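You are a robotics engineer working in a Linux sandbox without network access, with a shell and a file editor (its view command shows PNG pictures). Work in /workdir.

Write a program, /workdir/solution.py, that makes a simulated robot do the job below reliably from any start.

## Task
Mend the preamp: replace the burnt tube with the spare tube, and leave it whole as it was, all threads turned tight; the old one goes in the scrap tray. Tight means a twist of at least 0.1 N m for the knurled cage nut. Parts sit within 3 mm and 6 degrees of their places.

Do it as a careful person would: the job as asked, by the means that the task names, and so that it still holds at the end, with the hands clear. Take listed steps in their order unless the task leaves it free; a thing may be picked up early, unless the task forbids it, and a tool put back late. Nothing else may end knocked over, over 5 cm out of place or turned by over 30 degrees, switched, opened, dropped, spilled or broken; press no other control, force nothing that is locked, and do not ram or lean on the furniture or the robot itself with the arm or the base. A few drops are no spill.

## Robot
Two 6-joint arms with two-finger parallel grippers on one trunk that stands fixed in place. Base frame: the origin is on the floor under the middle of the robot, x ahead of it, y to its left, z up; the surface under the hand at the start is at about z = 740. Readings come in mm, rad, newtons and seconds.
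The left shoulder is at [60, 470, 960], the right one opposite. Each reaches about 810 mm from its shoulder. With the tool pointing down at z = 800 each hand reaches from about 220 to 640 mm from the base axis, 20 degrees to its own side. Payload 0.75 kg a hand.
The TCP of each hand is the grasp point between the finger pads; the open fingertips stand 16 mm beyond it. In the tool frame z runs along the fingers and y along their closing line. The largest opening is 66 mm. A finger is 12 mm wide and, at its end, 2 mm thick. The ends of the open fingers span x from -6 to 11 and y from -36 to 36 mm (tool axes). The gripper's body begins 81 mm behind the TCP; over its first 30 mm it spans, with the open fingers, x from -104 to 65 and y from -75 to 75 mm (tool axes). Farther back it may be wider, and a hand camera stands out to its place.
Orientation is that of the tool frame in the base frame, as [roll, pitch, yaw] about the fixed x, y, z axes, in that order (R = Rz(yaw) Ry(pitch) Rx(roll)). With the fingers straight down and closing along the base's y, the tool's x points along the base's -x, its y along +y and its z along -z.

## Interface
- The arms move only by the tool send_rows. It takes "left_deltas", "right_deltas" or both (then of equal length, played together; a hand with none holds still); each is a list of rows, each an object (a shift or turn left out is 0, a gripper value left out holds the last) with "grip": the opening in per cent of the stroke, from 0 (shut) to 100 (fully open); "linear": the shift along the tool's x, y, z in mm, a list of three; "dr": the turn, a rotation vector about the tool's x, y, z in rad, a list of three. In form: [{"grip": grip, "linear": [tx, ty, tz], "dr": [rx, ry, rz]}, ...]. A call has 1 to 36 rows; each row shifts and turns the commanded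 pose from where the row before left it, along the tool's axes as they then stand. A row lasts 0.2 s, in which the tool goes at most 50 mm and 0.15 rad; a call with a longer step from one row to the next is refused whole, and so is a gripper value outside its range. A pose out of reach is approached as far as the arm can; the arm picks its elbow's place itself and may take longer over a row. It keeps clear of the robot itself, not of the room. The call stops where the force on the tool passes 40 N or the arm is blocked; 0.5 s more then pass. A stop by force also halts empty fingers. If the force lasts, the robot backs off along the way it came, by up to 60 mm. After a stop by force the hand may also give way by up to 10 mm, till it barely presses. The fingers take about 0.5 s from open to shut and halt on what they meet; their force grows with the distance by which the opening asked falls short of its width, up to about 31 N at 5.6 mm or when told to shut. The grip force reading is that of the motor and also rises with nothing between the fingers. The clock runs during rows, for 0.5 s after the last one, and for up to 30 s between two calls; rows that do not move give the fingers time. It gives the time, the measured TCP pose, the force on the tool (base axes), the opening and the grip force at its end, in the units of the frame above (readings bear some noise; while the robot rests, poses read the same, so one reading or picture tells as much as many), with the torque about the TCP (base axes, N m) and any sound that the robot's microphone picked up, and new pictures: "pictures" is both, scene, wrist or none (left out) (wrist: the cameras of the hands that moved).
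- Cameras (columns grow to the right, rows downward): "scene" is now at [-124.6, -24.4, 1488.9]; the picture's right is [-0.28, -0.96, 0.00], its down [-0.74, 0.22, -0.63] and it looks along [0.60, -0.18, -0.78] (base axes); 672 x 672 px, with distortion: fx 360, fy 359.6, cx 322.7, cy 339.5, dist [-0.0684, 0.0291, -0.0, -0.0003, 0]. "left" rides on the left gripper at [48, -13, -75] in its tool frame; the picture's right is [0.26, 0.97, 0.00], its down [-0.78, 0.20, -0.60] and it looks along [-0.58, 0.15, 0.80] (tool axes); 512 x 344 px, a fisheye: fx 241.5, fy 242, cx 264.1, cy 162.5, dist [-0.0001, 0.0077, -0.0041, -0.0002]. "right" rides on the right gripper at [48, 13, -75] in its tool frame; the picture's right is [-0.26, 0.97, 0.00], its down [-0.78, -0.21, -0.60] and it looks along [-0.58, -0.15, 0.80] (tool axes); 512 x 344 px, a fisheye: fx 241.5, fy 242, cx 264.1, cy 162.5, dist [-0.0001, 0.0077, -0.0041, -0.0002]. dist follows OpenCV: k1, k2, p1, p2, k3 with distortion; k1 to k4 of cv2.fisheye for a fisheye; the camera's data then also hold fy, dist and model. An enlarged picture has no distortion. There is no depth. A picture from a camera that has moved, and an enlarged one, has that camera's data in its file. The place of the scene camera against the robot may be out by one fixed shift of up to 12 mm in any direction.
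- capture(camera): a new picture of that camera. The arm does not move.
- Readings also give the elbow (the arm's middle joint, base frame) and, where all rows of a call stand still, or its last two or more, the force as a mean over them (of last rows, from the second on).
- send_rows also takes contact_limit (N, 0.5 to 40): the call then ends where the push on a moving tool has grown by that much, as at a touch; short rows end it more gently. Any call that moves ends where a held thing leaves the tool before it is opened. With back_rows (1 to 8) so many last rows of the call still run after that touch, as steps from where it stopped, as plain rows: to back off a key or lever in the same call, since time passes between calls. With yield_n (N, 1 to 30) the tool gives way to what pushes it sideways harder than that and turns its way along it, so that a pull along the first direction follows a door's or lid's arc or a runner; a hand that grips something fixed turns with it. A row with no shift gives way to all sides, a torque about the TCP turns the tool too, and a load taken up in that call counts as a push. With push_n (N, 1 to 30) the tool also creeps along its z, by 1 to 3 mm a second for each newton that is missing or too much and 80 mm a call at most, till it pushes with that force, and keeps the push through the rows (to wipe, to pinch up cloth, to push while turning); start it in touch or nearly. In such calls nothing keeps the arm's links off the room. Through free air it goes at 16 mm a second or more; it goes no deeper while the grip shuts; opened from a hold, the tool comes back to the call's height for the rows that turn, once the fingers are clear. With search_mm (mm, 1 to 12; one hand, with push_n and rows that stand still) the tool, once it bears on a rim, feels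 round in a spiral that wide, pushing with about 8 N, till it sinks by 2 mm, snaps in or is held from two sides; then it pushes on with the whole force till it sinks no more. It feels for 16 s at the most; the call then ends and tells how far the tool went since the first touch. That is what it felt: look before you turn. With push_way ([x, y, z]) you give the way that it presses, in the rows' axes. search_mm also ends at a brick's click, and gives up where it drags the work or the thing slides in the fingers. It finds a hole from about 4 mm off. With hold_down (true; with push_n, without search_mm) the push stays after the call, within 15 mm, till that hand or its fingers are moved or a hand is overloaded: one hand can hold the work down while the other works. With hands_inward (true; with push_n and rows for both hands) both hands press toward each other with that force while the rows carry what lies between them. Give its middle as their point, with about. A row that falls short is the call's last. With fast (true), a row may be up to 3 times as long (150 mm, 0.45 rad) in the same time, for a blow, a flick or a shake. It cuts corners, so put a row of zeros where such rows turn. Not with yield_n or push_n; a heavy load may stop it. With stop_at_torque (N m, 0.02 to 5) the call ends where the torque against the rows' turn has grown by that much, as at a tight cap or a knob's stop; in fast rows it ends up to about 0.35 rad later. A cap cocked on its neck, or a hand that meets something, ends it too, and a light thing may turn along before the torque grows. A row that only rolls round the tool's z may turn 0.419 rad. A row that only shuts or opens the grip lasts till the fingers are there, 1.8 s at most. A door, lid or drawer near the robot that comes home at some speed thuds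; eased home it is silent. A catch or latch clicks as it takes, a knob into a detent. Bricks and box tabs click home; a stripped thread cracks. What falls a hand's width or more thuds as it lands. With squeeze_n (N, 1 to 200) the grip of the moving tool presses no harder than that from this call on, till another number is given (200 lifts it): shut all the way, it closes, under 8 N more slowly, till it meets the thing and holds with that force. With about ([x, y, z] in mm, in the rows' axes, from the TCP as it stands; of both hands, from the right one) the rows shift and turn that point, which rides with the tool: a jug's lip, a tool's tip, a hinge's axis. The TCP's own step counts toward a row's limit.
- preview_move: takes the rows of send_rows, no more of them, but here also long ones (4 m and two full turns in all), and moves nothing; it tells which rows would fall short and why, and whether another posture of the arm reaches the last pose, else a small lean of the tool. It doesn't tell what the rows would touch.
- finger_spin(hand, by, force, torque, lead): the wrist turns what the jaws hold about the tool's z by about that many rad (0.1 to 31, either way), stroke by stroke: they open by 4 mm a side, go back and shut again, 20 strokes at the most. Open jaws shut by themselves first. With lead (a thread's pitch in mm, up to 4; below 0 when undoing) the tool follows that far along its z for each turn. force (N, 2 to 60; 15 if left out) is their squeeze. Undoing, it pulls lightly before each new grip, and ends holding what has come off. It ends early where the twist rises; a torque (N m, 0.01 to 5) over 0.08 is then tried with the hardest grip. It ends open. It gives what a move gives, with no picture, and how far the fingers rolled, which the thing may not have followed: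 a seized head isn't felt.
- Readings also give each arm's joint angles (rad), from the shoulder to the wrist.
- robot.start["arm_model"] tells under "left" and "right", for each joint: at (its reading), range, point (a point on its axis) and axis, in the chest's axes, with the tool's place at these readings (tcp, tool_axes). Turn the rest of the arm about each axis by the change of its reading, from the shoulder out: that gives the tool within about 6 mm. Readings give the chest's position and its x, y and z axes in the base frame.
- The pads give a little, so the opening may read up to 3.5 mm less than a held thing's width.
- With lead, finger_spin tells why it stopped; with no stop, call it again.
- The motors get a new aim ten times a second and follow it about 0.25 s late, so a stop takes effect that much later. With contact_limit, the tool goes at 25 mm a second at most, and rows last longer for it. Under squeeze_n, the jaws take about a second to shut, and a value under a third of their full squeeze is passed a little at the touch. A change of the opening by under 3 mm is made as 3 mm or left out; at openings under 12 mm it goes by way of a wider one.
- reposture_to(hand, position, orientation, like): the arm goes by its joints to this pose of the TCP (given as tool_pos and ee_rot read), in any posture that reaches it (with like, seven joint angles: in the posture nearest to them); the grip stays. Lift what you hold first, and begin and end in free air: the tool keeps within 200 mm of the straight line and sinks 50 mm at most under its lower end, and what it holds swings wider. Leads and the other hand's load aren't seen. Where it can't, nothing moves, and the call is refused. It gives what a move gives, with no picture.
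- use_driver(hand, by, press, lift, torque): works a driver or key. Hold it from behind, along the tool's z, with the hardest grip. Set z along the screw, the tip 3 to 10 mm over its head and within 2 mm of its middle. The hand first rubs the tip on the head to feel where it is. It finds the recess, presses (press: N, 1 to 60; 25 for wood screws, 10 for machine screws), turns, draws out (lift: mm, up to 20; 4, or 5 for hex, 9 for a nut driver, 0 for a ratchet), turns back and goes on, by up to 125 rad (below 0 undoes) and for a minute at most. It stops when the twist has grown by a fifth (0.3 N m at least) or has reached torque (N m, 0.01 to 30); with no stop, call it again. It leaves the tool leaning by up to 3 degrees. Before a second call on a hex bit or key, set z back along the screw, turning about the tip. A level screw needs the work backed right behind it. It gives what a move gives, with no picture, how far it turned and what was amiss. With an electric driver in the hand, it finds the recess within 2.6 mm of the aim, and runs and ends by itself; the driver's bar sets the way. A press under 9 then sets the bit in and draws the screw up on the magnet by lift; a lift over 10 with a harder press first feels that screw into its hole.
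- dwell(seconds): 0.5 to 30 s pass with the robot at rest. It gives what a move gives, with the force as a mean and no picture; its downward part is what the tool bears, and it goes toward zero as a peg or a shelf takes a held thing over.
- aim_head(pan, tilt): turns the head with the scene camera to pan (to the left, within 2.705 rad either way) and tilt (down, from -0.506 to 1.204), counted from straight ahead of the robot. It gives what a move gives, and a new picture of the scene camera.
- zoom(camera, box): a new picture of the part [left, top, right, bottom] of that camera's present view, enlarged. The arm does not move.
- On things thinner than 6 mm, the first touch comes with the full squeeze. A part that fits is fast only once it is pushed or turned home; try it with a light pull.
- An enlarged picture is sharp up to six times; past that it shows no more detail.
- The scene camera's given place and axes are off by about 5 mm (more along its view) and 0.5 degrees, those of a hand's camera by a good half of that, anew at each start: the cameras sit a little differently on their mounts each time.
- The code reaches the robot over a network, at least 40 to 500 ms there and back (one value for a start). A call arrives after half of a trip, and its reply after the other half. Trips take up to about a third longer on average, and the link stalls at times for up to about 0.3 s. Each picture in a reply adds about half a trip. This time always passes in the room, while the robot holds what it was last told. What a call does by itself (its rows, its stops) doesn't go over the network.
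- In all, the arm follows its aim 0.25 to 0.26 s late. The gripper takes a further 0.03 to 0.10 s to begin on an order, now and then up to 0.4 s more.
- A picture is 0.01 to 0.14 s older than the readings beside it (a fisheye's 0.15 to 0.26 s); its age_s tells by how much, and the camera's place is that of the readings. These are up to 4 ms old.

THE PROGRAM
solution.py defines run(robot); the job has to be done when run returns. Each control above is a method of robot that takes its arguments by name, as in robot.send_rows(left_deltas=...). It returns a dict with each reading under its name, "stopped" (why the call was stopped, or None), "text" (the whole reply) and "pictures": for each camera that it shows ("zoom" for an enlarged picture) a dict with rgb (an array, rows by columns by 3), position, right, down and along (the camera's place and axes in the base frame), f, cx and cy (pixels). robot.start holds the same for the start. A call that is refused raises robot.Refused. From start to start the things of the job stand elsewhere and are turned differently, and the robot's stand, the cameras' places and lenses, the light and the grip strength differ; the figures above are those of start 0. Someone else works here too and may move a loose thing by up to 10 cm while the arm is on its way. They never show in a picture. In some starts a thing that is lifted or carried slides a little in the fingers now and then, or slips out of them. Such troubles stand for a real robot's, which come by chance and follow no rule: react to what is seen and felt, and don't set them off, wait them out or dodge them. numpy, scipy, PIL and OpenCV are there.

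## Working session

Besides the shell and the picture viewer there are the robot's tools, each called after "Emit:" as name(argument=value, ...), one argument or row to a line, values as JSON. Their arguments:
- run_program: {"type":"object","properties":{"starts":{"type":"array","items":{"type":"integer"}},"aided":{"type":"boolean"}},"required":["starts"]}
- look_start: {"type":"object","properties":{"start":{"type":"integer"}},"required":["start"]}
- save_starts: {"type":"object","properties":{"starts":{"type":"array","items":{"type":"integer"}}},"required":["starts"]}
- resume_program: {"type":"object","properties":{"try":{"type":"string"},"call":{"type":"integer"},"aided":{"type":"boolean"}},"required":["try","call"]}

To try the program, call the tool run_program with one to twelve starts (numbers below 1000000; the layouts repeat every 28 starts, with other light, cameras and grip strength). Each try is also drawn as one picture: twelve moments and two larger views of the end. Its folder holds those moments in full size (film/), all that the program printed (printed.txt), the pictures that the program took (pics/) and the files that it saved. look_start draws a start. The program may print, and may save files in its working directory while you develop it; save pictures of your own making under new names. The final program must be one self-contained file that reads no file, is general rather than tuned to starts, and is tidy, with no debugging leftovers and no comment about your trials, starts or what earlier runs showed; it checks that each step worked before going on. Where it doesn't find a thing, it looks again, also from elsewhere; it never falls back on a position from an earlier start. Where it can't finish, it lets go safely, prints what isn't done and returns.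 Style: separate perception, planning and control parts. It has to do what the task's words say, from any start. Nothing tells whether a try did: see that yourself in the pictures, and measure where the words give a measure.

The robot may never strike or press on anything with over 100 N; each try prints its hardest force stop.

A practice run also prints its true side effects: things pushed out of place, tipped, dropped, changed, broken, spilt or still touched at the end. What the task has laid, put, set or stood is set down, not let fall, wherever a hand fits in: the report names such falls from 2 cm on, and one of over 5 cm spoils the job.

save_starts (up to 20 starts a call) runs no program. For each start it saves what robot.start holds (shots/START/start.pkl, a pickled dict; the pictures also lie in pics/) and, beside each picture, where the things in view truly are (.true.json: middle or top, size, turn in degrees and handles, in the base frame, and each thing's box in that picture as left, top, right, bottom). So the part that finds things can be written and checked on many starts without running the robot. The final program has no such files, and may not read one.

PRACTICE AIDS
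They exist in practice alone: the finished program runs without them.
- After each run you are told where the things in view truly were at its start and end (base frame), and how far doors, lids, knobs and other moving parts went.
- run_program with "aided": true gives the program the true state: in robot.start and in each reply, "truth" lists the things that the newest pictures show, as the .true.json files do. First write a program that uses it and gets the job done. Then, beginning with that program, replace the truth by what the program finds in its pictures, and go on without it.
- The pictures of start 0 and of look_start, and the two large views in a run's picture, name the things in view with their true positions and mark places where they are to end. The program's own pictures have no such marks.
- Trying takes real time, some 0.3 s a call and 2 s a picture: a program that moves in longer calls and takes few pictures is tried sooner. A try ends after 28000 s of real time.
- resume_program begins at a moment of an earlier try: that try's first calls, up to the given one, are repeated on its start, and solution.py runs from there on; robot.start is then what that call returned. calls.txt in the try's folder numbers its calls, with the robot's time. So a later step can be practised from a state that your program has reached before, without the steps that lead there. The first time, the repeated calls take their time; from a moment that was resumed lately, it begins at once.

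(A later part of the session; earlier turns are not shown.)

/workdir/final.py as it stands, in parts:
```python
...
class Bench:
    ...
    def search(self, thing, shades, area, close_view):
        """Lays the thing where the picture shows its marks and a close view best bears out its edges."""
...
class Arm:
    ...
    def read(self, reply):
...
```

```bash
cd /workdir && grep -n "wind\|stays_tight" runs/058_start421/log.txt | cut -c1-160 | tail -60; diff <(sed -n '/def tighten/,$p' src_v11/f_job.py) <(sed -n '/def tighten/,$p' src/f_job.py) && echo same
```

```text
813:  #889 t1413 wind 0.51 T 0.069 open 18.9 sq 26.2 pos [406.97 143.7  891.74]
814:  #890 t1414 wind 0.31 T 0.051 open 18.9 sq 25.8 pos [407.1  143.54 891.7 ]
815:  #891 t1416 wind 0.11 T 0.068 open 18.9 sq 25.6 pos [407.14 143.59 891.55]
816:  #892 t1417 wind -0.09 T 0.061 open 18.9 sq 25.7 pos [407.05 143.6  891.63]
817:  #893 t1418 wind -0.29 T 0.072 open 18.9 sq 26.3 pos [406.97 143.48 891.63]
818:  #894 t1419 wind -0.49 T 0.079 open 18.9 sq 26.1 pos [406.95 143.46 891.54]
819:  #895 t1420 wind -0.70 T 0.043 open 18.9 sq 26.2 pos [406.9  143.4  891.56]
820:  #896 t1422 wind -0.89 T 0.041 open 18.9 sq 26.6 pos [406.81 143.43 891.51]
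821:  #897 t1423 wind -1.09 T 0.060 open 18.9 sq 26.1 pos [406.71 143.38 891.5 ]
822:  #898 t1424 wind -1.29 T 0.106 open 18.9 sq 25.7 pos [406.73 143.35 891.53]
823:  #899 t1425 wind -1.48 T 0.145 open 18.9 sq 26.4 pos [406.59 143.27 891.46]
824:  #900 t1427 wind -1.68 T 0.167 open 18.9 sq 26.0 pos [406.46 143.28 891.44]
825:  #901 t1428 wind -1.88 T 0.165 open 18.9 sq 26.0 pos [406.45 143.39 891.48]
834:  #912 t1441 wind -0.83 T 0.050 open 18.2 sq 25.9 pos [406.98 142.38 892.08]
835:  #913 t1442 wind -0.97 T 0.229 open 18.2 sq 25.9 pos [406.78 142.15 891.98]
836:  #914 t1443 wind -1.11 T 0.304 open 18.2 sq 26.0 pos [406.7  141.69 892.05]
956:  #1051 t1655 wind 0.52 T 0.049 open 18.2 sq 25.9 pos [405.25 -32.64 892.75]
957:  #1052 t1656 wind 0.32 T 0.063 open 18.2 sq 26.4 pos [405.43 -32.36 892.65]
958:  #1053 t1657 wind 0.12 T 0.061 open 18.2 sq 26.1 pos [405.28 -32.4  892.78]
959:  #1054 t1658 wind -0.09 T 0.057 open 18.2 sq 26.2 pos [405.34 -32.32 892.59]
960:  #1055 t1660 wind -0.28 T 0.076 open 18.2 sq 25.7 pos [405.27 -32.24 892.53]
961:  #1056 t1661 wind -0.48 T 0.059 open 18.2 sq 26.3 pos [405.11 -32.12 892.46]
962:  #1057 t1662 wind -0.68 T 0.043 open 18.2 sq 25.8 pos [405.18 -32.05 892.47]
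963:  #1058 t1663 wind -0.88 T 0.094 open 18.2 sq 26.1 pos [404.95 -32.03 892.53]
964:  #1059 t1664 wind -1.08 T 0.152 open 18.2 sq 25.8 pos [404.94 -32.04 892.54]
965:  #1060 t1666 wind -1.27 T 0.260 open 18.2 sq 25.5 pos [405.17 -31.87 892.59]
966:  #1061 t1667 wind -1.46 T 0.289 open 18.2 sq 26.0 pos [404.94 -31.84 892.58]
975:  #1077 t1685 wind -0.40 T 0.214 open 18.9 sq 26.6 pos [405.97 -31.59 890.6 ]
976:  #1078 t1686 wind -0.56 T 0.083 open 18.9 sq 26.3 pos [405.8  -31.8  890.61]
977:  #1079 t1687 wind -0.70 T 0.121 open 18.2 sq 26.0 pos [406.23 -31.73 890.7 ]
978:  #1080 t1688 wind -0.84 T 0.287 open 18.2 sq 26.2 pos [405.65 -31.9  890.72]
same
```

```bash
cd /workdir && grep -n "wind" dev.py devrun.py | head; cat solution_dev.py; sed -n 1,200p devrun.py
```

```text
devrun.py:101:    wrapm(Arm,'wind',lambda r,h,a: f'{h.wrist:.2f} T {r:.3f} open {h.opening} sq {h.squeeze} pos {h.position}')
import sys; sys.path.insert(0,'/workdir')
from devrun import go
def run(robot): go(robot)
import dev
from dev import *
import time, traceback
class Logged:
    def __init__(s,r):
        s._r=r; s.start=r.start; s.Refused=r.Refused; s.n=0; s.truth={}; s.t=r.start.get('time',0); s.note(r.start)
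    def note(s,r):
        seen={}
        for t in r.get('truth',[]):
            if 'centre' in t: seen.setdefault(t['name'],[]).append(t)
        s.truth.update(seen); s.fresh=set(seen) if 'truth' in r else getattr(s,'fresh',set())
    def __getattr__(s,name):
        def f(**kw):
            t0=time.time(); r=getattr(s._r,name)(**kw); s.n+=1
            open('timing.txt','a').write(f"{s.n} {name} {time.time()-t0:.2f} {r.get('time',0)} {t0:.2f}\n")
            s.note(r)
            if 'time' in r: s.t=r['time']
            extra=[l for l in r['text'].split('\n') if not l.startswith(('left_','right_','chest','head','time','left joints','right joints')) and 'times;' not in l and 'stops so far' not in l and l!='taken' and l!=r['stopped']]
            if extra or r['stopped']: print(f'   #{s.n} {name}:',r['stopped'],extra)
            return r
        return f
ROBOT=[None]; WIDE=[]
def fmt(tw): return f"{tw[:3].round(1)} {np.degrees(tw[3:]).round(1)}"
NAMES={'cage':'tube cage','preamp':'tube preamp','right nut':'knurled cage nut','left nut':'knurled cage nut','tube':'burnt tube','leaflet':'preamp leaflet'}
OFF=[np.zeros(3)]
def versus(thing):
    """estimate minus truth (less the world offset)"""
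    r=ROBOT[0]; name=NAMES.get(thing.name,thing.name); ts=r.truth.get(name)
    if not ts or thing.place is None or name not in r.fresh: return ''
    m=thing.middle-OFF[0]; t=min(ts,key=lambda t:norm(m-t['centre']))
    tilt=np.degrees(np.arccos(np.clip(thing.frame[2,2],-1,1)))
    yaw=np.degrees(yaw_of(thing.spot if isinstance(thing,Tube) and tilt>60 else thing.frame))
    return f"[{thing.name}: est-true {(m-t['centre']).round(1)} tilt {tilt:.1f}/{t['tilt']} yaw {yaw:.1f}/{t['yaw']} true {t['centre']}]"
def strip(v):
    v=copy.copy(v); v.tones=None; return v
def instrument():
    fe=dev.fit_edges
    def fit(view,bodies,others,pivot,spread,*a,**k):
        f=fe(view,bodies,others,pivot,spread,*a,**k); n=ROBOT[0].n; who=sys._getframe(1).f_code.co_name
        if who=='fit_loose' and sys._getframe(3).f_code.co_name!='locate_askew': return f
        if who=='fitted' and sys._getframe(1).f_locals['slide']==7:
            WIDE.append(f)
            if len(WIDE)==18: b=max(WIDE,key=lambda f:f.merit); print(f'      wide n={b.count} s={b.support:.2f} {fmt(b.twist)}'); WIDE.clear()
            return f
        print(f'   fit#{n} {who} n={f.count} s={f.support:.2f} {fmt(f.twist)}')
        try:
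            im=overlay(view,[(s,f.motion@fr) for s,fr in bodies],others,scale=1.5 if view.fisheye else 1)
            cv2.imwrite(f'fit{n:03}.jpg',label(im,f'{n} {who} {f.support:.2f}')[:,:,::-1])
            v=copy.copy(view); v.tones=None; pickle.dump((v,bodies,others,pivot,spread),open(f'fit{n:03}.pkl','wb'))
        except Exception as e: print('overlay',e)
        return f
    dev.fit_edges=fit
    def wrapm(cls,name,show):
        if not hasattr(cls,name): return
        g=getattr(cls,name)
        def h(*a,**k):
            r=g(*a,**k); t=show(r,*a,**k)
            if t is not None: print(f'  #{ROBOT[0].n} t{ROBOT[0].t:.0f} {name} {t}')
            return r
        setattr(cls,name,h)
    def pre(r,b):
        t=ROBOT[0].truth.get('burnt tube')
        if r and t and not OFF[0].any(): OFF[0]=np.r_[b.preamp.frame[:2,3]-t[0]['centre'][:2],0]
        return f"{r} {b.preamp.frame[:3,3] if r else ''} yaw {np.degrees(yaw_of(b.preamp.frame)) if r else 0:.2f} offset {OFF[0]} fix {fmt(twist_between(b.wide.frame,b.scene_fix@b.wide.frame))}"
    wrapm(Bench,'find_preamp',pre)
    wrapm(Bench,'find_leaflet',lambda r,b: versus(b.leaflet))
    wrapm(Bench,'search',lambda r,b,t,*a,**k: f'{t.name} {r} {versus(t)}')
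    wrapm(Bench,'find_fallen',lambda r,b,t,*a: f'{t.name} {r} askew {t.askew} edge {t.on_edge} {carry(inv(b.preamp.frame),t.middle).round() if t.known else ""} {versus(t)}')
    wrapm(Bench,'find_in_tray',lambda r,b,h,t: f'{r} {carry(inv(b.tray.frame),t.middle).round() if t.known else ""} {versus(t)}')
    def sm(r,sh,marks,area,yaws,level=TABLE,**k):
        if level!=TABLE:
            pickle.dump((strip(sh.view),r),open(f'tray{ROBOT[0].n:03}.pkl','wb')); return f'{r[0][0]:.2f}'
    wrapm(Shades,'matches',sm)
    wrapm(Bench,'locate_askew',lambda r,b,h,t: f'{r} {versus(t)}')
    wrapm(dev,'fit_loose',lambda r,p,f,S,sp: None if sys._getframe(2).f_code.co_name!='locate_askew' else f'{r[1][0].support:.2f}/{r[1][0].count} {fmt(r[1][0].twist)}')
    pf=dev.pose_of_fallen
    def pof(part,g,S,*a):
        f=pf(part,g,S,*a); n=ROBOT[0].n
        try:
            print(f'  #{n} pose_of_fallen',None if f is None else [f'{x.support:.2f}/{x.count}' for x in dev.fit_loose(part,f,S,np.r_[3,3,3,.1,.1,.1])[1]])
            pickle.dump((copy.copy(part).__class__,g,[(strip(x.view),x.others) for x in S],f),open(f'fallen{n:03}.pkl','wb'))
        except Exception as e: print('pof',e)
        return f
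    dev.pose_of_fallen=pof
    wrapm(Bench,'locate',lambda r,b,h,t,*a,**k: f'{r} {versus(t)}')
    wrapm(Bench,'measure_hold',lambda r,b,h,*a,**k: f'{r} open {h.opening} {versus(h.held)}')
    wrapm(Bench,'measure_seat',lambda r,b,h,p: f'{None if r is None else fmt(r)} {versus(p)}')
    wrapm(Arm,'settle',lambda r,*a,**k: fmt(r))
    wrapm(Arm,'press',lambda r,h,f,*a,**k: f'{f} -> {r:.1f} open {h.opening} F {h.force}')
    wrapm(Arm,'feel_in',lambda r,h: f'open {h.opening} pos {h.position}')
    wrapm(Arm,'roll',lambda r,h,a,*b,**k: f'{a:.2f} -> {h.wrist:.2f} open {h.opening} T {h.torque@h.frame[:3,2]:.2f} pos {h.position}')
    wrapm(Arm,'glide',lambda r,h,*g,**k: f'{r} miss {fmt(h.miss(h.within_reach(g[-1])))} F {h.force}')
    wrapm(Worker,'go',lambda r,w,h,g,*a,**k: f'{h.side} {g[:3,3].round()} miss {fmt(h.miss(h.within_reach(g)))} q {h.joints}')
    def sp(c,th):
        if c is None: return 'NONE'
        def d(f):
            t=f@c.grasp; q=c.hand.model.postures(t[None])[0]
            return f"{t[:3,3].round()} lean {np.degrees(np.arccos(min(1,-t[2,2]))):.0f} az {np.degrees(np.arctan2(-t[1,2],-t[0,2])):.0f} cam{'up' if t[2,0]>0 else 'dn'} e{q[2]:.1f} r{q[3]:.1f}"
        return f"{th.name} {c.hand.side[0]} {c.cost:.1f}: {d(th.frame@c.turn)} -> {d(c.goal)}"
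    wrapm(dev,'plan_carry',lambda r,h,th,*a,**k: sp(r,th))
    wrapm(Arm,'wind',lambda r,h,a: f'{h.wrist:.2f} T {r:.3f} open {h.opening} sq {h.squeeze} pos {h.position}')
    wrapm(Worker,'press_home',lambda r,w,h,p: f'{r} {fmt(twist_between(w.bench.preamp.frame@p,h.held.frame))}')
    wrapm(Worker,'swing_in',lambda r,w,h,p: f'{r} {h.position}')
    wrapm(Worker,'clasp',lambda r,w,h,t: f'open {h.opening} sq {h.squeeze} {versus(t)}')
    wrapm(dev,'mottle',lambda r,*a: f'{r:.2f}')
    def stepwrap(name):
        g=getattr(Job,name)
        def h(w,*a):
            print('=====',name,*[x.name for x in a]); checkpoint(w,f'{ROBOT[0].n:03}') if name!='find_fallen' else None
            return g(w,*a)
        setattr(Job,name,h)
    for name in ('orient','find_fallen','remove','scrap','fit','fasten','recover','leave'): stepwrap(name)
def checkpoint(w,tag):
    link=w.link; r=link.robot; rep=link.reply; link.robot=None; link.reply=None
    pickle.dump((r.n,w,OFF[0]),open(f'ck_{tag}.pkl','wb')); link.robot=r; link.reply=rep
    print('CHECKPOINT',tag,'call',r.n,'t',r.t)
def begin(robot,path=None):
    robot=ROBOT[0]=Logged(robot); instrument()
    if isinstance(path,(list,tuple)):
        now=np.array([np.array(robot.start[s+'_joint angles'],float)[JOINTS] for s in ('left','right')])
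        path=min(path,key=lambda p:norm(np.array([h.joints for h in pickle.load(open('/workdir/runs/'+p,'rb'))[1].hands])-now)); print('RESUMED',path)
    if path is None: return robot,getattr(dev,'Job',Worker)(robot)
    robot.n,w,OFF[0]=pickle.load(open('/workdir/runs/'+path,'rb')); w.link.robot=robot; w.link.reply=robot.start; w.link.moving=True
    w.__class__=getattr(dev,'Job',Worker)
    return robot,w
def go(robot,ck=None,body=None):
    out=sys.stdout; sys.stdout=open('log.txt','w',buffering=1)
    try:
        robot,w=begin(robot,ck)
        if body: body(robot,w)
        else: w.work(); w.leave()
    except BaseException:
        traceback.print_exc(file=sys.stdout); print('CRASH',traceback.format_exc()[-600:],file=out)
    sys.stdout.close(); sys.stdout=out
    print(*[l[24:90] for l in open('log.txt').read().split('\n') if l.startswith('Setback')][:6],sep='\n')
    print('LEFT',len(w.steps_left()))
def tshow(*names):
    for n in names:
        for t in ROBOT[0].truth.get(n,[]): print('   truth',n,t['centre'],t['yaw'],t['tilt'],t['foot_top_z'],'' if n in ROBOT[0].fresh else 'OLD')
```

```bash
cd /workdir && python - <<'E'
import glob,re,numpy as np
peaks=[];free=[]
for p in sorted(glob.glob('runs/05[1-8]_*/log.txt'))+sorted(glob.glob('runs/04[6-8]_*/log.txt')):
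    L=open(p).read().split('\n')
    groups=[];cur=[]
    for i,l in enumerate(L):
        m=re.search(r' wind (\S+) T (\S+)',l)
        if m: cur.append(float(m.group(2)))
        elif cur and not l.startswith('   #'):
            groups.append((i,cur));cur=[]
    for k,(i,g) in enumerate(groups):
        nxt=' '.join(L[i:i+6])
        if 'measure_seat' in nxt and 'clasp' not in nxt:
            peaks.append((max(g),g[-1],np.median(g[-3:]),len(g),p))
        elif len(g)>6: free+=g[:3]
a=np.array([x[:4] for x in peaks])
print(len(a),'peak pct',np.percentile(a[:,0],[0,5,25,50,75,100]).round(3))
print('free',np.percentile(free,[5,25,50,75,95]).round(3))
for x in sorted(peaks)[:12]: print(x)
E
```

```text
150 peak pct [0.212 0.242 0.256 0.286 0.316 0.405]
free [0.007 0.036 0.059 0.079 0.115]
(0.212, 0.203, np.float64(0.203), 5, 'runs/053_start73/log.txt')
(0.219, 0.219, np.float64(0.212), 5, 'runs/046_start96/log.txt')
(0.228, 0.187, np.float64(0.187), 5, 'runs/046_start114/log.txt')
(0.229, 0.171, np.float64(0.171), 5, 'runs/053_start76/log.txt')
(0.24, 0.24, np.float64(0.24), 1, 'runs/056_start348/log.txt')
(0.242, 0.242, np.float64(0.2155), 2, 'runs/053_start79/log.txt')
(0.242, 0.242, np.float64(0.242), 1, 'runs/047_start122/log.txt')
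(0.242, 0.242, np.float64(0.242), 1, 'runs/055_start340/log.txt')
(0.242, 0.242, np.float64(0.242), 1, 'runs/058_start425/log.txt')
(0.243, 0.243, np.float64(0.241), 2, 'runs/048_start149/log.txt')
(0.245, 0.245, np.float64(0.161), 2, 'runs/048_start146/log.txt')
(0.245, 0.245, np.float64(0.217), 3, 'runs/056_start336/log.txt')
```

Emit:
run_program(
  starts=[512,513,514,515,516,517,518,519,520,521,522,523],
)

```text
start 512: the program ran to its end; ended at 1215 s after 781 calls; force stops 0; side effects: none; picture: runs/060_start512/film.png
truly, at the start (base frame, mm): clamp bar middle [457.0, 110.0, 868.0], turned -90.0 degrees; tube cage middle [457.0, 110.0, 841.0], turned -90.0 degrees; left tube middle [457.0, 157.0, 830.0], turned -90.0 degrees; spare tube middle [368.0, 334.0, 754.0], turned 16.0 degrees; right tube middle [457.0, 63.0, 830.0], turned -90.0 degrees; knurled cage nut middle [457.0, 198.0, 881.0], turned -90.0 degrees; knurled cage nut middle [457.0, 22.0, 881.0], turned -90.0 degrees; burnt tube middle [457.0, 110.0, 830.0], turned -90.0 degrees; scrap tray top [588.0, -146.0, 744.0], turned -74.0 degrees; tube preamp middle [495.0, 110.0, 811.0], turned -90.0 degrees; tube stand middle [488.0, 320.0, 749.0], turned -52.0 degrees; preamp leaflet middle [752.0, 198.0, 873.0], turned -96.0 degrees
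truly, at the end (base frame, mm): clamp bar middle [452.0, 111.0, 868.0], turned -93.0 degrees; tube cage middle [451.0, 112.0, 841.0], turned -93.0 degrees; left tube middle [454.0, 158.0, 830.0], turned -93.0 degrees; spare tube middle [452.0, 111.0, 830.0], turned 152.0 degrees; right tube middle [450.0, 64.0, 830.0], turned -93.0 degrees; knurled cage nut middle [456.0, 199.0, 881.0], turned -14.0 degrees; knurled cage nut middle [448.0, 24.0, 881.0], turned 136.0 degrees; burnt tube middle [584.0, -143.0, 758.0], turned 162.0 degrees; scrap tray top [588.0, -146.0, 744.0], turned -74.0 degrees
Setback while trying to screw the right nut tight: the right nut is not where it was.
The preamp is mended.

start 513: the program ran to its end; ended at 1460 s after 798 calls; force stops 1, the hardest at 40 N; side effects: none; picture: runs/060_start513/film.png
truly, at the start (base frame, mm): clamp bar middle [457.0, 110.0, 868.0], turned -90.0 degrees; tube cage middle [457.0, 110.0, 841.0], turned -90.0 degrees; left tube middle [457.0, 157.0, 830.0], turned -90.0 degrees; spare tube middle [351.0, 93.0, 754.0], turned -54.0 degrees; right tube middle [457.0, 63.0, 830.0], turned -90.0 degrees; knurled cage nut middle [457.0, 198.0, 881.0], turned -90.0 degrees; knurled cage nut middle [457.0, 22.0, 881.0], turned -90.0 degrees; burnt tube middle [457.0, 110.0, 830.0], turned -90.0 degrees; scrap tray top [401.0, -108.0, 744.0], turned -129.0 degrees; scrap tray middle [401.0, -108.0, 753.0], turned -129.0 degrees; tube stand middle [330.0, 312.0, 749.0], turned -103.0 degrees; tube preamp middle [495.0, 110.0, 811.0], turned -90.0 degrees
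truly, at the end (base frame, mm): clamp bar middle [454.0, 111.0, 868.0], turned -92.0 degrees; tube cage middle [455.0, 111.0, 841.0], turned -92.0 degrees; left tube middle [456.0, 158.0, 830.0], turned -92.0 degrees; spare tube middle [454.0, 111.0, 830.0], turned 151.0 degrees; right tube middle [453.0, 64.0, 830.0], turned -92.0 degrees; knurled cage nut middle [457.0, 199.0, 881.0], turned -16.0 degrees; knurled cage nut middle [451.0, 23.0, 881.0], turned -52.0 degrees; burnt tube middle [400.0, -109.0, 758.0], turned -174.0 degrees; scrap tray top [401.0, -108.0, 744.0], turned -129.0 degrees; tube stand middle [330.0, 312.0, 749.0], turned -103.0 degrees
The preamp is mended.

start 514: the program ran to its end; ended at 659 s after 470 calls; force stops 0; side effects: none; picture: runs/060_start514/film.png
truly, at the start (base frame, mm): clamp bar middle [407.0, 60.0, 868.0], turned -90.0 degrees; tube cage middle [407.0, 60.0, 841.0], turned -90.0 degrees; left tube middle [407.0, 107.0, 830.0], turned -90.0 degrees; spare tube middle [414.0, 244.0, 754.0], turned 113.0 degrees; right tube middle [407.0, 13.0, 830.0], turned -90.0 degrees; knurled cage nut middle [407.0, 148.0, 881.0], turned -90.0 degrees; knurled cage nut middle [407.0, -28.0, 881.0], turned -90.0 degrees; burnt tube middle [407.0, 60.0, 830.0], turned -90.0 degrees; scrap tray top [363.0, -147.0, 744.0], turned -179.0 degrees; scrap tray middle [363.0, -147.0, 753.0], turned -179.0 degrees; tube preamp middle [445.0, 60.0, 811.0], turned -90.0 degrees; tube stand middle [418.0, 342.0, 749.0], turned -71.0 degrees
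truly, at the end (base frame, mm): clamp bar middle [407.0, 61.0, 868.0], turned -90.0 degrees; tube cage middle [406.0, 61.0, 841.0], turned -90.0 degrees; left tube middle [407.0, 107.0, 830.0], turned -90.0 degrees; spare tube middle [407.0, 60.0, 830.0], turned 153.0 degrees; right tube middle [407.0, 13.0, 830.0], turned -90.0 degrees; knurled cage nut middle [625.0, 330.0, 746.0], turned -129.0 degrees; knurled cage nut middle [499.0, -232.0, 746.0], turned 174.0 degrees; burnt tube middle [381.0, -145.0, 758.0], turned 80.0 degrees; scrap tray top [363.0, -147.0, 744.0], turned -179.0 degrees; purple t-shirt middle [442.0, 734.0, 766.0], its own corners (two of the hem, then the upper outer ends) [[460.0, 726.0, 741.0], [426.0, 785.0, 741.0], [404.0, 821.0, 745.0], [508.0, 661.0, 741.0]], the middle of its top edge [442.0, 849.0, 741.0], 24% lying open; tube stand middle [418.0, 342.0, 749.0], turned -71.0 degrees
Setback while trying to screw the left nut tight: the left nut is not where it was.
Setback while trying to screw the left nut tight: no hand could get at the left nut.
Setback while trying to screw the left nut tight: no hand could get at the left nut.
Setback while trying to screw the left nut tight: no hand could get at the left nut.
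Setback while trying to screw the left nut tight: no hand could get at the left nut.
Setback while trying to screw the left nut tight: no hand could get at the left nut.
Setback while trying to screw the left nut tight: no hand could get at the left nut.
Setback while trying to screw the left nut tight: no hand could get at the left nut.
Setback while trying to screw the left nut tight: no hand could get at the left nut.
Setback while trying to screw the left nut tight: no hand could get at the left nut.
Setback while trying to screw the left nut tight: no hand could get at the left nut.
Setback while trying to screw the left nut tight: no hand could get at the left nut.
Not done: screw the left nut tight; screw the right nut tight.

start 515: the program ran to its end; ended at 1217 s after 678 calls; force stops 0; side effects: none; picture: runs/060_start515/film.png
truly, at the start (base frame, mm): clamp bar middle [357.0, 10.0, 868.0], turned -90.0 degrees; tube cage middle [357.0, 10.0, 841.0], turned -90.0 degrees; left tube middle [357.0, 57.0, 830.0], turned -90.0 degrees; spare tube middle [252.0, 81.0, 754.0], turned 55.0 degrees; right tube middle [357.0, -37.0, 830.0], turned -90.0 degrees; knurled cage nut middle [357.0, 98.0, 881.0], turned -90.0 degrees; knurled cage nut middle [357.0, -78.0, 881.0], turned -90.0 degrees; burnt tube middle [357.0, 10.0, 830.0], turned -90.0 degrees; scrap tray top [432.0, -233.0, 744.0], turned -92.0 degrees; scrap tray middle [432.0, -233.0, 753.0], turned -92.0 degrees; tube preamp middle [395.0, 10.0, 811.0], turned -90.0 degrees; tube stand middle [412.0, 209.0, 749.0], turned -89.0 degrees; preamp leaflet middle [660.0, 22.0, 873.0], turned -105.0 degrees
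truly, at the end (base frame, mm): clamp bar middle [356.0, 11.0, 868.0], turned -90.0 degrees; tube cage middle [357.0, 10.0, 841.0], turned -90.0 degrees; left tube middle [357.0, 57.0, 830.0], turned -90.0 degrees; spare tube middle [357.0, 10.0, 830.0], turned 153.0 degrees; right tube middle [357.0, -37.0, 830.0], turned -90.0 degrees; knurled cage nut middle [357.0, 98.0, 881.0], turned -41.0 degrees; knurled cage nut middle [357.0, -78.0, 881.0], turned 82.0 degrees; burnt tube middle [436.0, -226.0, 758.0], turned 9.0 degrees; scrap tray top [433.0, -233.0, 744.0], turned -92.0 degrees; purple t-shirt middle [392.0, 684.0, 766.0], its own corners (two of the hem, then the upper outer ends) [[410.0, 676.0, 741.0], [376.0, 735.0, 741.0], [354.0, 771.0, 745.0], [458.0, 611.0, 741.0]], the middle of its top edge [392.0, 799.0, 741.0], 24% lying open
The preamp is mended.

start 516: the program ran to its end; ended at 1025 s after 690 calls; force stops 0; side effects: none; picture: runs/060_start516/film.png
truly, at the start (base frame, mm): clamp bar middle [457.0, 160.0, 868.0], turned -90.0 degrees; tube cage middle [457.0, 160.0, 841.0], turned -90.0 degrees; left tube middle [457.0, 207.0, 830.0], turned -90.0 degrees; spare tube middle [316.0, 297.0, 754.0], turned -110.0 degrees; right tube middle [457.0, 113.0, 830.0], turned -90.0 degrees; knurled cage nut middle [457.0, 248.0, 881.0], turned -90.0 degrees; knurled cage nut middle [457.0, 72.0, 881.0], turned -90.0 degrees; burnt tube middle [457.0, 160.0, 830.0], turned -90.0 degrees; scrap tray top [460.0, -67.0, 744.0], turned -92.0 degrees; tube stand middle [424.0, 347.0, 749.0], turned -111.0 degrees; scrap tray middle [460.0, -67.0, 753.0], turned -92.0 degrees; tube preamp middle [495.0, 160.0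, 811.0], turned -90.0 degrees; preamp leaflet middle [709.0, 185.0, 873.0], turned -97.0 degrees
truly, at the end (base frame, mm): clamp bar middle [455.0, 160.0, 868.0], turned -90.0 degrees; tube cage middle [455.0, 161.0, 841.0], turned -91.0 degrees; left tube middle [456.0, 208.0, 830.0], turned -91.0 degrees; spare tube middle [455.0, 161.0, 830.0], turned 154.0 degrees; right tube middle [455.0, 114.0, 830.0], turned -91.0 degrees; knurled cage nut middle [456.0, 249.0, 881.0], turned -2.0 degrees; knurled cage nut middle [454.0, 73.0, 881.0], turned -29.0 degrees; burnt tube middle [468.0, -75.0, 758.0], turned 30.0 degrees; scrap tray top [460.0, -67.0, 744.0], turned -92.0 degrees; tube stand middle [424.0, 347.0, 749.0], turned -111.0 degrees
The preamp is mended.

start 517: the program ran to its end; ended at 1259 s after 755 calls; force stops 1, the hardest at 40 N; side effects: none; picture: runs/060_start517/film.png
truly, at the start (base frame, mm): clamp bar middle [457.0, 110.0, 868.0], turned -90.0 degrees; tube cage middle [457.0, 110.0, 841.0], turned -90.0 degrees; left tube middle [457.0, 157.0, 830.0], turned -90.0 degrees; spare tube middle [420.0, 335.0, 754.0], turned 129.0 degrees; right tube middle [457.0, 63.0, 830.0], turned -90.0 degrees; knurled cage nut middle [457.0, 198.0, 881.0], turned -90.0 degrees; knurled cage nut middle [457.0, 22.0, 881.0], turned -90.0 degrees; burnt tube middle [457.0, 110.0, 830.0], turned -90.0 degrees; scrap tray top [417.0, -140.0, 744.0], turned -62.0 degrees; tube stand middle [302.0, 199.0, 749.0], turned -91.0 degrees; tube preamp middle [495.0, 110.0, 811.0], turned -90.0 degrees; scrap tray middle [417.0, -140.0, 753.0], turned -62.0 degrees
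truly, at the end (base frame, mm): clamp bar middle [453.0, 113.0, 868.0], turned -92.0 degrees; tube cage middle [454.0, 113.0, 841.0], turned -93.0 degrees; left tube middle [456.0, 160.0, 830.0], turned -92.0 degrees; spare tube middle [454.0, 113.0, 830.0], turned 152.0 degrees; right tube middle [452.0, 66.0, 830.0], turned -92.0 degrees; knurled cage nut middle [457.0, 201.0, 881.0], turned -22.0 degrees; knurled cage nut middle [450.0, 25.0, 881.0], turned -22.0 degrees; burnt tube middle [418.0, -138.0, 758.0], turned 28.0 degrees; scrap tray top [418.0, -140.0, 744.0], turned -62.0 degrees
The preamp is mended.

start 518: the program ran to its end; ended at 1249 s after 790 calls; force stops 2, the hardest at 40 N; side effects: none; picture: runs/060_start518/film.png
truly, at the start (base frame, mm): clamp bar middle [457.0, 110.0, 868.0], turned -90.0 degrees; tube cage middle [457.0, 110.0, 841.0], turned -90.0 degrees; left tube middle [457.0, 157.0, 830.0], turned -90.0 degrees; spare tube middle [420.0, 289.0, 754.0], turned 111.0 degrees; right tube middle [457.0, 63.0, 830.0], turned -90.0 degrees; knurled cage nut middle [457.0, 198.0, 881.0], turned -90.0 degrees; knurled cage nut middle [457.0, 22.0, 881.0], turned -90.0 degrees; burnt tube middle [457.0, 110.0, 830.0], turned -90.0 degrees; scrap tray top [416.0, -148.0, 744.0], turned -93.0 degrees; tube stand middle [311.0, 237.0, 749.0], turned -96.0 degrees; tube preamp middle [495.0, 110.0, 811.0], turned -90.0 degrees; scrap tray middle [416.0, -148.0, 753.0], turned -93.0 degrees
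truly, at the end (base frame, mm): clamp bar middle [455.0, 111.0, 868.0], turned -91.0 degrees; tube cage middle [457.0, 110.0, 841.0], turned -91.0 degrees; left tube middle [457.0, 157.0, 830.0], turned -91.0 degrees; spare tube middle [456.0, 111.0, 830.0], turned 156.0 degrees; right tube middle [455.0, 64.0, 830.0], turned -91.0 degrees; knurled cage nut middle [457.0, 198.0, 881.0], turned -49.0 degrees; knurled cage nut middle [455.0, 23.0, 881.0], turned 9.0 degrees; burnt tube middle [420.0, -152.0, 758.0], turned 16.0 degrees; scrap tray top [416.0, -148.0, 744.0], turned -93.0 degrees
Setback while trying to screw the left nut tight: the left nut is not where it was.
The preamp is mended.

start 519: the program ran to its end; ended at 1092 s after 701 calls; force stops 0; side effects: none; picture: runs/060_start519/film.png
truly, at the start (base frame, mm): clamp bar middle [407.0, 10.0, 868.0], turned -90.0 degrees; tube cage middle [407.0, 10.0, 841.0], turned -90.0 degrees; left tube middle [407.0, 57.0, 830.0], turned -90.0 degrees; spare tube middle [303.0, 150.0, 754.0], turned -62.0 degrees; right tube middle [407.0, -37.0, 830.0], turned -90.0 degrees; knurled cage nut middle [407.0, 98.0, 881.0], turned -90.0 degrees; knurled cage nut middle [407.0, -78.0, 881.0], turned -90.0 degrees; burnt tube middle [407.0, 10.0, 830.0], turned -90.0 degrees; scrap tray top [557.0, -191.0, 744.0], turned -82.0 degrees; tube preamp middle [445.0, 10.0, 811.0], turned -90.0 degrees; tube stand middle [341.0, 272.0, 749.0], turned -53.0 degrees; scrap tray middle [557.0, -191.0, 753.0], turned -82.0 degrees; preamp leaflet middle [690.0, 121.0, 873.0], turned -90.0 degrees
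truly, at the end (base frame, mm): clamp bar middle [407.0, 10.0, 868.0], turned -91.0 degrees; tube cage middle [407.0, 11.0, 841.0], turned -90.0 degrees; left tube middle [407.0, 58.0, 830.0], turned -90.0 degrees; spare tube middle [407.0, 11.0, 830.0], turned 154.0 degrees; right tube middle [407.0, -36.0, 830.0], turned -90.0 degrees; knurled cage nut middle [407.0, 99.0, 881.0], turned -18.0 degrees; knurled cage nut middle [407.0, -77.0, 881.0], turned -42.0 degrees; burnt tube middle [564.0, -189.0, 758.0], turned -15.0 degrees; scrap tray top [557.0, -191.0, 744.0], turned -82.0 degrees; purple t-shirt middle [442.0, 684.0, 766.0], its own corners (two of the hem, then the upper outer ends) [[460.0, 676.0, 741.0], [426.0, 735.0, 741.0], [404.0, 771.0, 745.0], [508.0, 611.0, 741.0]], the middle of its top edge [442.0, 799.0, 741.0], 24% lying open; tube stand middle [341.0, 272.0, 749.0], turned -53.0 degrees
The preamp is mended.

start 520: the program ran to its end; ended at 1025 s after 676 calls; force stops 0; side effects: none; picture: runs/060_start520/film.png
truly, at the start (base frame, mm): clamp bar middle [457.0, 110.0, 868.0], turned -90.0 degrees; tube cage middle [457.0, 110.0, 841.0], turned -90.0 degrees; left tube middle [457.0, 157.0, 830.0], turned -90.0 degrees; spare tube middle [300.0, 55.0, 754.0], turned -72.0 degrees; right tube middle [457.0, 63.0, 830.0], turned -90.0 degrees; knurled cage nut middle [457.0, 198.0, 881.0], turned -90.0 degrees; knurled cage nut middle [457.0, 22.0, 881.0], turned -90.0 degrees; burnt tube middle [457.0, 110.0, 830.0], turned -90.0 degrees; scrap tray top [406.0, -138.0, 744.0], turned -94.0 degrees; tube stand middle [448.0, 320.0, 749.0], turned -97.0 degrees; tube preamp middle [495.0, 110.0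, 811.0], turned -90.0 degrees; scrap tray middle [406.0, -138.0, 753.0], turned -94.0 degrees
truly, at the end (base frame, mm): clamp bar middle [454.0, 111.0, 868.0], turned -91.0 degrees; tube cage middle [454.0, 111.0, 841.0], turned -91.0 degrees; left tube middle [455.0, 158.0, 830.0], turned -92.0 degrees; spare tube middle [454.0, 111.0, 830.0], turned 152.0 degrees; right tube middle [453.0, 64.0, 830.0], turned -92.0 degrees; knurled cage nut middle [457.0, 199.0, 881.0], turned -11.0 degrees; knurled cage nut middle [452.0, 23.0, 881.0], turned 104.0 degrees; burnt tube middle [402.0, -143.0, 758.0], turned 26.0 degrees; scrap tray top [407.0, -138.0, 744.0], turned -94.0 degrees; tube stand middle [448.0, 320.0, 749.0], turned -97.0 degrees
The preamp is mended.

start 521: the program ran to its end; ended at 1032 s after 680 calls; force stops 0; side effects: none; picture: runs/060_start521/film.png
truly, at the start (base frame, mm): clamp bar middle [407.0, -40.0, 868.0], turned -90.0 degrees; tube cage middle [407.0, -40.0, 841.0], turned -90.0 degrees; left tube middle [407.0, 7.0, 830.0], turned -90.0 degrees; spare tube middle [500.0, 149.0, 754.0], turned 136.0 degrees; right tube middle [407.0, -87.0, 830.0], turned -90.0 degrees; knurled cage nut middle [407.0, 48.0, 881.0], turned -90.0 degrees; knurled cage nut middle [407.0, -128.0, 881.0], turned -90.0 degrees; burnt tube middle [407.0, -40.0, 830.0], turned -90.0 degrees; scrap tray top [483.0, -304.0, 744.0], turned -96.0 degrees; tube stand middle [343.0, 133.0, 749.0], turned -126.0 degrees; tube preamp middle [445.0, -40.0, 811.0], turned -90.0 degrees; scrap tray middle [483.0, -304.0, 753.0], turned -96.0 degrees; preamp leaflet middle [723.0, -49.0, 873.0], turned -107.0 degrees
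truly, at the end (base frame, mm): clamp bar middle [406.0, -40.0, 868.0], turned -91.0 degrees; tube cage middle [405.0, -39.0, 841.0], turned -90.0 degrees; left tube middle [406.0, 8.0, 830.0], turned -90.0 degrees; spare tube middle [406.0, -39.0, 830.0], turned 158.0 degrees; right tube middle [406.0, -86.0, 830.0], turned -90.0 degrees; knurled cage nut middle [407.0, 49.0, 881.0], turned -30.0 degrees; knurled cage nut middle [406.0, -127.0, 881.0], turned 147.0 degrees; burnt tube middle [488.0, -300.0, 758.0], turned -12.0 degrees; scrap tray top [483.0, -304.0, 744.0], turned -96.0 degrees; purple t-shirt middle [442.0, 634.0, 766.0], its own corners (two of the hem, then the upper outer ends) [[460.0, 626.0, 741.0], [426.0, 685.0, 741.0], [404.0, 721.0, 745.0], [508.0, 561.0, 741.0]], the middle of its top edge [442.0, 749.0, 741.0], 24% lying open
The preamp is mended.

start 522: the program ran to its end; ended at 1252 s after 711 calls; force stops 0; side effects: none; picture: runs/060_start522/film.png
truly, at the start (base frame, mm): clamp bar middle [407.0, 10.0, 868.0], turned -90.0 degrees; tube cage middle [407.0, 10.0, 841.0], turned -90.0 degrees; left tube middle [407.0, 57.0, 830.0], turned -90.0 degrees; spare tube middle [290.0, 90.0, 754.0], turned 25.0 degrees; right tube middle [407.0, -37.0, 830.0], turned -90.0 degrees; knurled cage nut middle [407.0, 98.0, 881.0], turned -90.0 degrees; knurled cage nut middle [407.0, -78.0, 881.0], turned -90.0 degrees; burnt tube middle [407.0, 10.0, 830.0], turned -90.0 degrees; scrap tray top [443.0, -256.0, 744.0], turned -115.0 degrees; tube stand middle [378.0, 208.0, 749.0], turned -77.0 degrees; tube preamp middle [445.0, 10.0, 811.0], turned -90.0 degrees; scrap tray middle [443.0, -256.0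, 753.0], turned -115.0 degrees
truly, at the end (base frame, mm): clamp bar middle [407.0, 10.0, 868.0], turned -90.0 degrees; tube cage middle [407.0, 9.0, 841.0], turned -90.0 degrees; left tube middle [407.0, 57.0, 830.0], turned -90.0 degrees; spare tube middle [407.0, 10.0, 830.0], turned 145.0 degrees; right tube middle [407.0, -37.0, 830.0], turned -90.0 degrees; knurled cage nut middle [407.0, 98.0, 881.0], turned -46.0 degrees; knurled cage nut middle [407.0, -78.0, 881.0], turned -34.0 degrees; burnt tube middle [451.0, -251.0, 758.0], turned -18.0 degrees; scrap tray top [443.0, -256.0, 744.0], turned -115.0 degrees; purple t-shirt middle [442.0, 684.0, 766.0], its own corners (two of the hem, then the upper outer ends) [[460.0, 676.0, 741.0], [426.0, 735.0, 741.0], [404.0, 771.0, 745.0], [508.0, 611.0, 741.0]], the middle of its top edge [442.0, 799.0, 741.0], 24% lying open
The preamp is mended.

start 523: the program ran to its end; ended at 1359 s after 735 calls; force stops 1, the hardest at 40 N; side effects: none; picture: runs/060_start523/film.png
truly, at the start (base frame, mm): clamp bar middle [457.0, 160.0, 868.0], turned -90.0 degrees; tube cage middle [457.0, 160.0, 841.0], turned -90.0 degrees; left tube middle [457.0, 207.0, 830.0], turned -90.0 degrees; spare tube middle [467.0, 464.0, 754.0], turned -97.0 degrees; right tube middle [457.0, 113.0, 830.0], turned -90.0 degrees; knurled cage nut middle [457.0, 248.0, 881.0], turned -90.0 degrees; knurled cage nut middle [457.0, 72.0, 881.0], turned -90.0 degrees; burnt tube middle [457.0, 160.0, 830.0], turned -90.0 degrees; scrap tray top [440.0, -87.0, 744.0], turned -81.0 degrees; scrap tray middle [440.0, -87.0, 753.0], turned -81.0 degrees; tube stand middle [342.0, 325.0, 749.0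], turned -128.0 degrees; tube preamp middle [495.0, 160.0, 811.0], turned -90.0 degrees
truly, at the end (base frame, mm): clamp bar middle [455.0, 162.0, 868.0], turned -91.0 degrees; tube cage middle [455.0, 162.0, 841.0], turned -91.0 degrees; left tube middle [456.0, 208.0, 830.0], turned -91.0 degrees; spare tube middle [456.0, 161.0, 830.0], turned 169.0 degrees; right tube middle [455.0, 114.0, 830.0], turned -91.0 degrees; knurled cage nut middle [457.0, 249.0, 881.0], turned -43.0 degrees; knurled cage nut middle [454.0, 73.0, 881.0], turned -23.0 degrees; burnt tube middle [436.0, -91.0, 758.0], turned 8.0 degrees; scrap tray top [440.0, -87.0, 744.0], turned -81.0 degrees; tube stand middle [342.0, 325.0, 749.0], turned -128.0 degrees
The preamp is mended.
```

```bash
cd /workdir; tail -62 runs/060_start514/calls.txt | awk '{printf "%s:%s(%s) ", $1,$4,$2}'; echo; ls runs/060_start514/pics | grep png | tail -50 | tr '\n' ' '; cat mc2.py | head -60; ls -d runs/*start{10,38,66,94,122,150,206,318,346,402}  2>/dev/null
```

```text
409:send_rows(608.2) 410:dwell(609.3) 411:zoom(609.4) 412:send_rows(613.2) 413:aim_head(614.3) 414:dwell(615.5) 415:capture(615.6) 416:zoom(616.1) 417:capture(616.4) 418:zoom(616.8) 419:zoom(617.1) 420:aim_head(619.0) 421:dwell(620.1) 422:capture(620.2) 423:zoom(620.8) 424:capture(621.1) 425:aim_head(623.1) 426:dwell(624.3) 427:capture(624.4) 428:zoom(624.9) 429:capture(625.3) 430:aim_head(627.3) 431:dwell(628.5) 432:capture(628.5) 433:zoom(629.1) 434:capture(629.4) 435:aim_head(631.4) 436:dwell(632.6) 437:capture(632.7) 438:zoom(633.2) 439:capture(633.5) 440:zoom(634.0) 441:aim_head(635.8) 442:dwell(637.0) 443:capture(637.1) 444:zoom(637.6) 445:capture(637.9) 446:aim_head(640.0) 447:dwell(641.1) 448:capture(641.2) 449:zoom(641.7) 450:capture(642.1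) 451:aim_head(644.1) 452:dwell(645.2) 453:capture(645.3) 454:zoom(645.8) 455:capture(646.2) 456:aim_head(648.2) 457:dwell(649.3) 458:capture(649.4) 459:zoom(650.0) 460:capture(650.3) 461:aim_head(652.3) 462:dwell(653.5) 463:capture(653.6) 464:zoom(654.1) 465:capture(654.4) 466:aim_head(656.4) 467:dwell(657.6) 468:capture(657.7) 469:zoom(658.2) 470:capture(658.5) 
447_left.png 448_scene.png 452_zoom.png 454_scene.png 456_scene.png 457_zoom.png 458_scene.png 459_zoom.png 460_zoom.png 461_scene.png 463_scene.png 464_zoom.png 465_scene.png 466_scene.png 468_scene.png 469_zoom.png 470_scene.png 471_scene.png 473_scene.png 474_zoom.png 475_scene.png 476_scene.png 478_scene.png 479_zoom.png 480_scene.png 481_zoom.png 482_scene.png 484_scene.png 485_zoom.png 486_scene.png 487_scene.png 489_scene.png 490_zoom.png 491_scene.png 492_scene.png 494_scene.png 495_zoom.png 496_scene.png 497_scene.png 499_scene.png 500_zoom.png 501_scene.png 502_scene.png 504_scene.png 505_zoom.png 506_scene.png 507_scene.png 509_scene.png 510_zoom.png 511_scene.png from mc import *
def outcome(w,part):
    b=w.bench; parked=[]; w.park=lambda p,**k: parked.append(p)
    for k in range(2):
        goals,hands=job_of(w,part); p,pl=w.plan_fetch(part,goals,hands)
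        if p: return ('faces' if k else 'direct' if pl is goals else 'relay'),p
        w.make_room(part,goals,hands)
        if parked:
            last=parked[-1]; ok=len(parked)>1 or w.plan_fetch(last,w.parking(last),w.hands)[0] is not None
            return 'move '+last.name+('' if ok else ' FAIL'),None
    return 'NONE',None
if __name__=='__main__':
  rng=np.random.default_rng(1); tally={}
  if sys.argv[1]=='bar':
    xs=[]
    for p in checkpoints('remove clamp bar'):
        w=load(p); b=w.bench; part=b.bar
        pl=plan_carry(w.hands,part,w.parking(part),b.obstacles(part)); spot=pl.goal; xs.append([*spot[:2,3],pl.cost]); part.lay(spot)
        gaps=nearest(b,part)
        if gaps[0][0]<40: print('   parked',p[5:17],spot[:2,3].round(),gaps)
        for k in range(5):
            for _ in range(30):
                a=rng.uniform(0,6.3); part.lay(shifted(spot,rng.uniform(50,100)*np.array([np.cos(a),np.sin(a),0])))
                if not overlaps(b,part): break
            else: continue
            r,_=outcome(w,part); tally[r]=tally.get(r,0)+1
            if r=='NONE' or 'FAIL' in r: print('  ',r,p[5:17],spot[:2,3].round(),part.middle.round(),round(np.degrees(yaw_of(spot))),nearest(b,part),flush=True)
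    print(tally); print(np.percentile(xs,[0,10,50,90,100],axis=0).round(1))
  else:
    for p in checkpoints('fasten left nut')[::2]+checkpoints('fasten right nut')[::2]:
        for k in range(4):
            w=load(p); b=w.bench; part=next(n for n in b.nuts[::-1] if n.bearer is None); side=k%2; deck=k==3 or k==2 and rng.random()<.5
            if k==3: side=rng.random()<.5
            for _ in range(200):
                xy=rng.uniform([-90,-160],[120,160]); on=-35<xy[0]<112 and abs(xy[1])<106
                if on!=deck: continue
                part.bearer=b.preamp; f=flat((*xy,(DECK if deck else 0)+(3.8 if side else .1)),rng.uniform(0,6.3))@part.turned(Y*np.pi/2*side); part.place=f
                pts=carry(part.frame,part.surface)+Z*3
                if all(s.distance(carry(inv(t.frame),pts)).min()>1 for t in b.obstacles(part) for s in t.bulk): break
            else: continue
            if deck or side: part.askew=True
            else: part.lay(part.frame)
            r,_=outcome(w,part); key=('deck' if deck else 'table','side' if side else 'flat',r); tally[key]=tally.get(key,0)+1
            if r=='NONE' or 'FAIL' in r: print('  ',key,p[5:17],xy.round(),round(np.degrees(yaw_of(f@part.turned(-Y*np.pi/2*side))))%180,flush=True)
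    for k in sorted(tally): print(k,tally[k])
runs/034_start10
runs/035_start38
runs/038_start66
runs/046_start94
runs/047_start122
runs/052_start122
runs/054_start318
runs/057_start402
```

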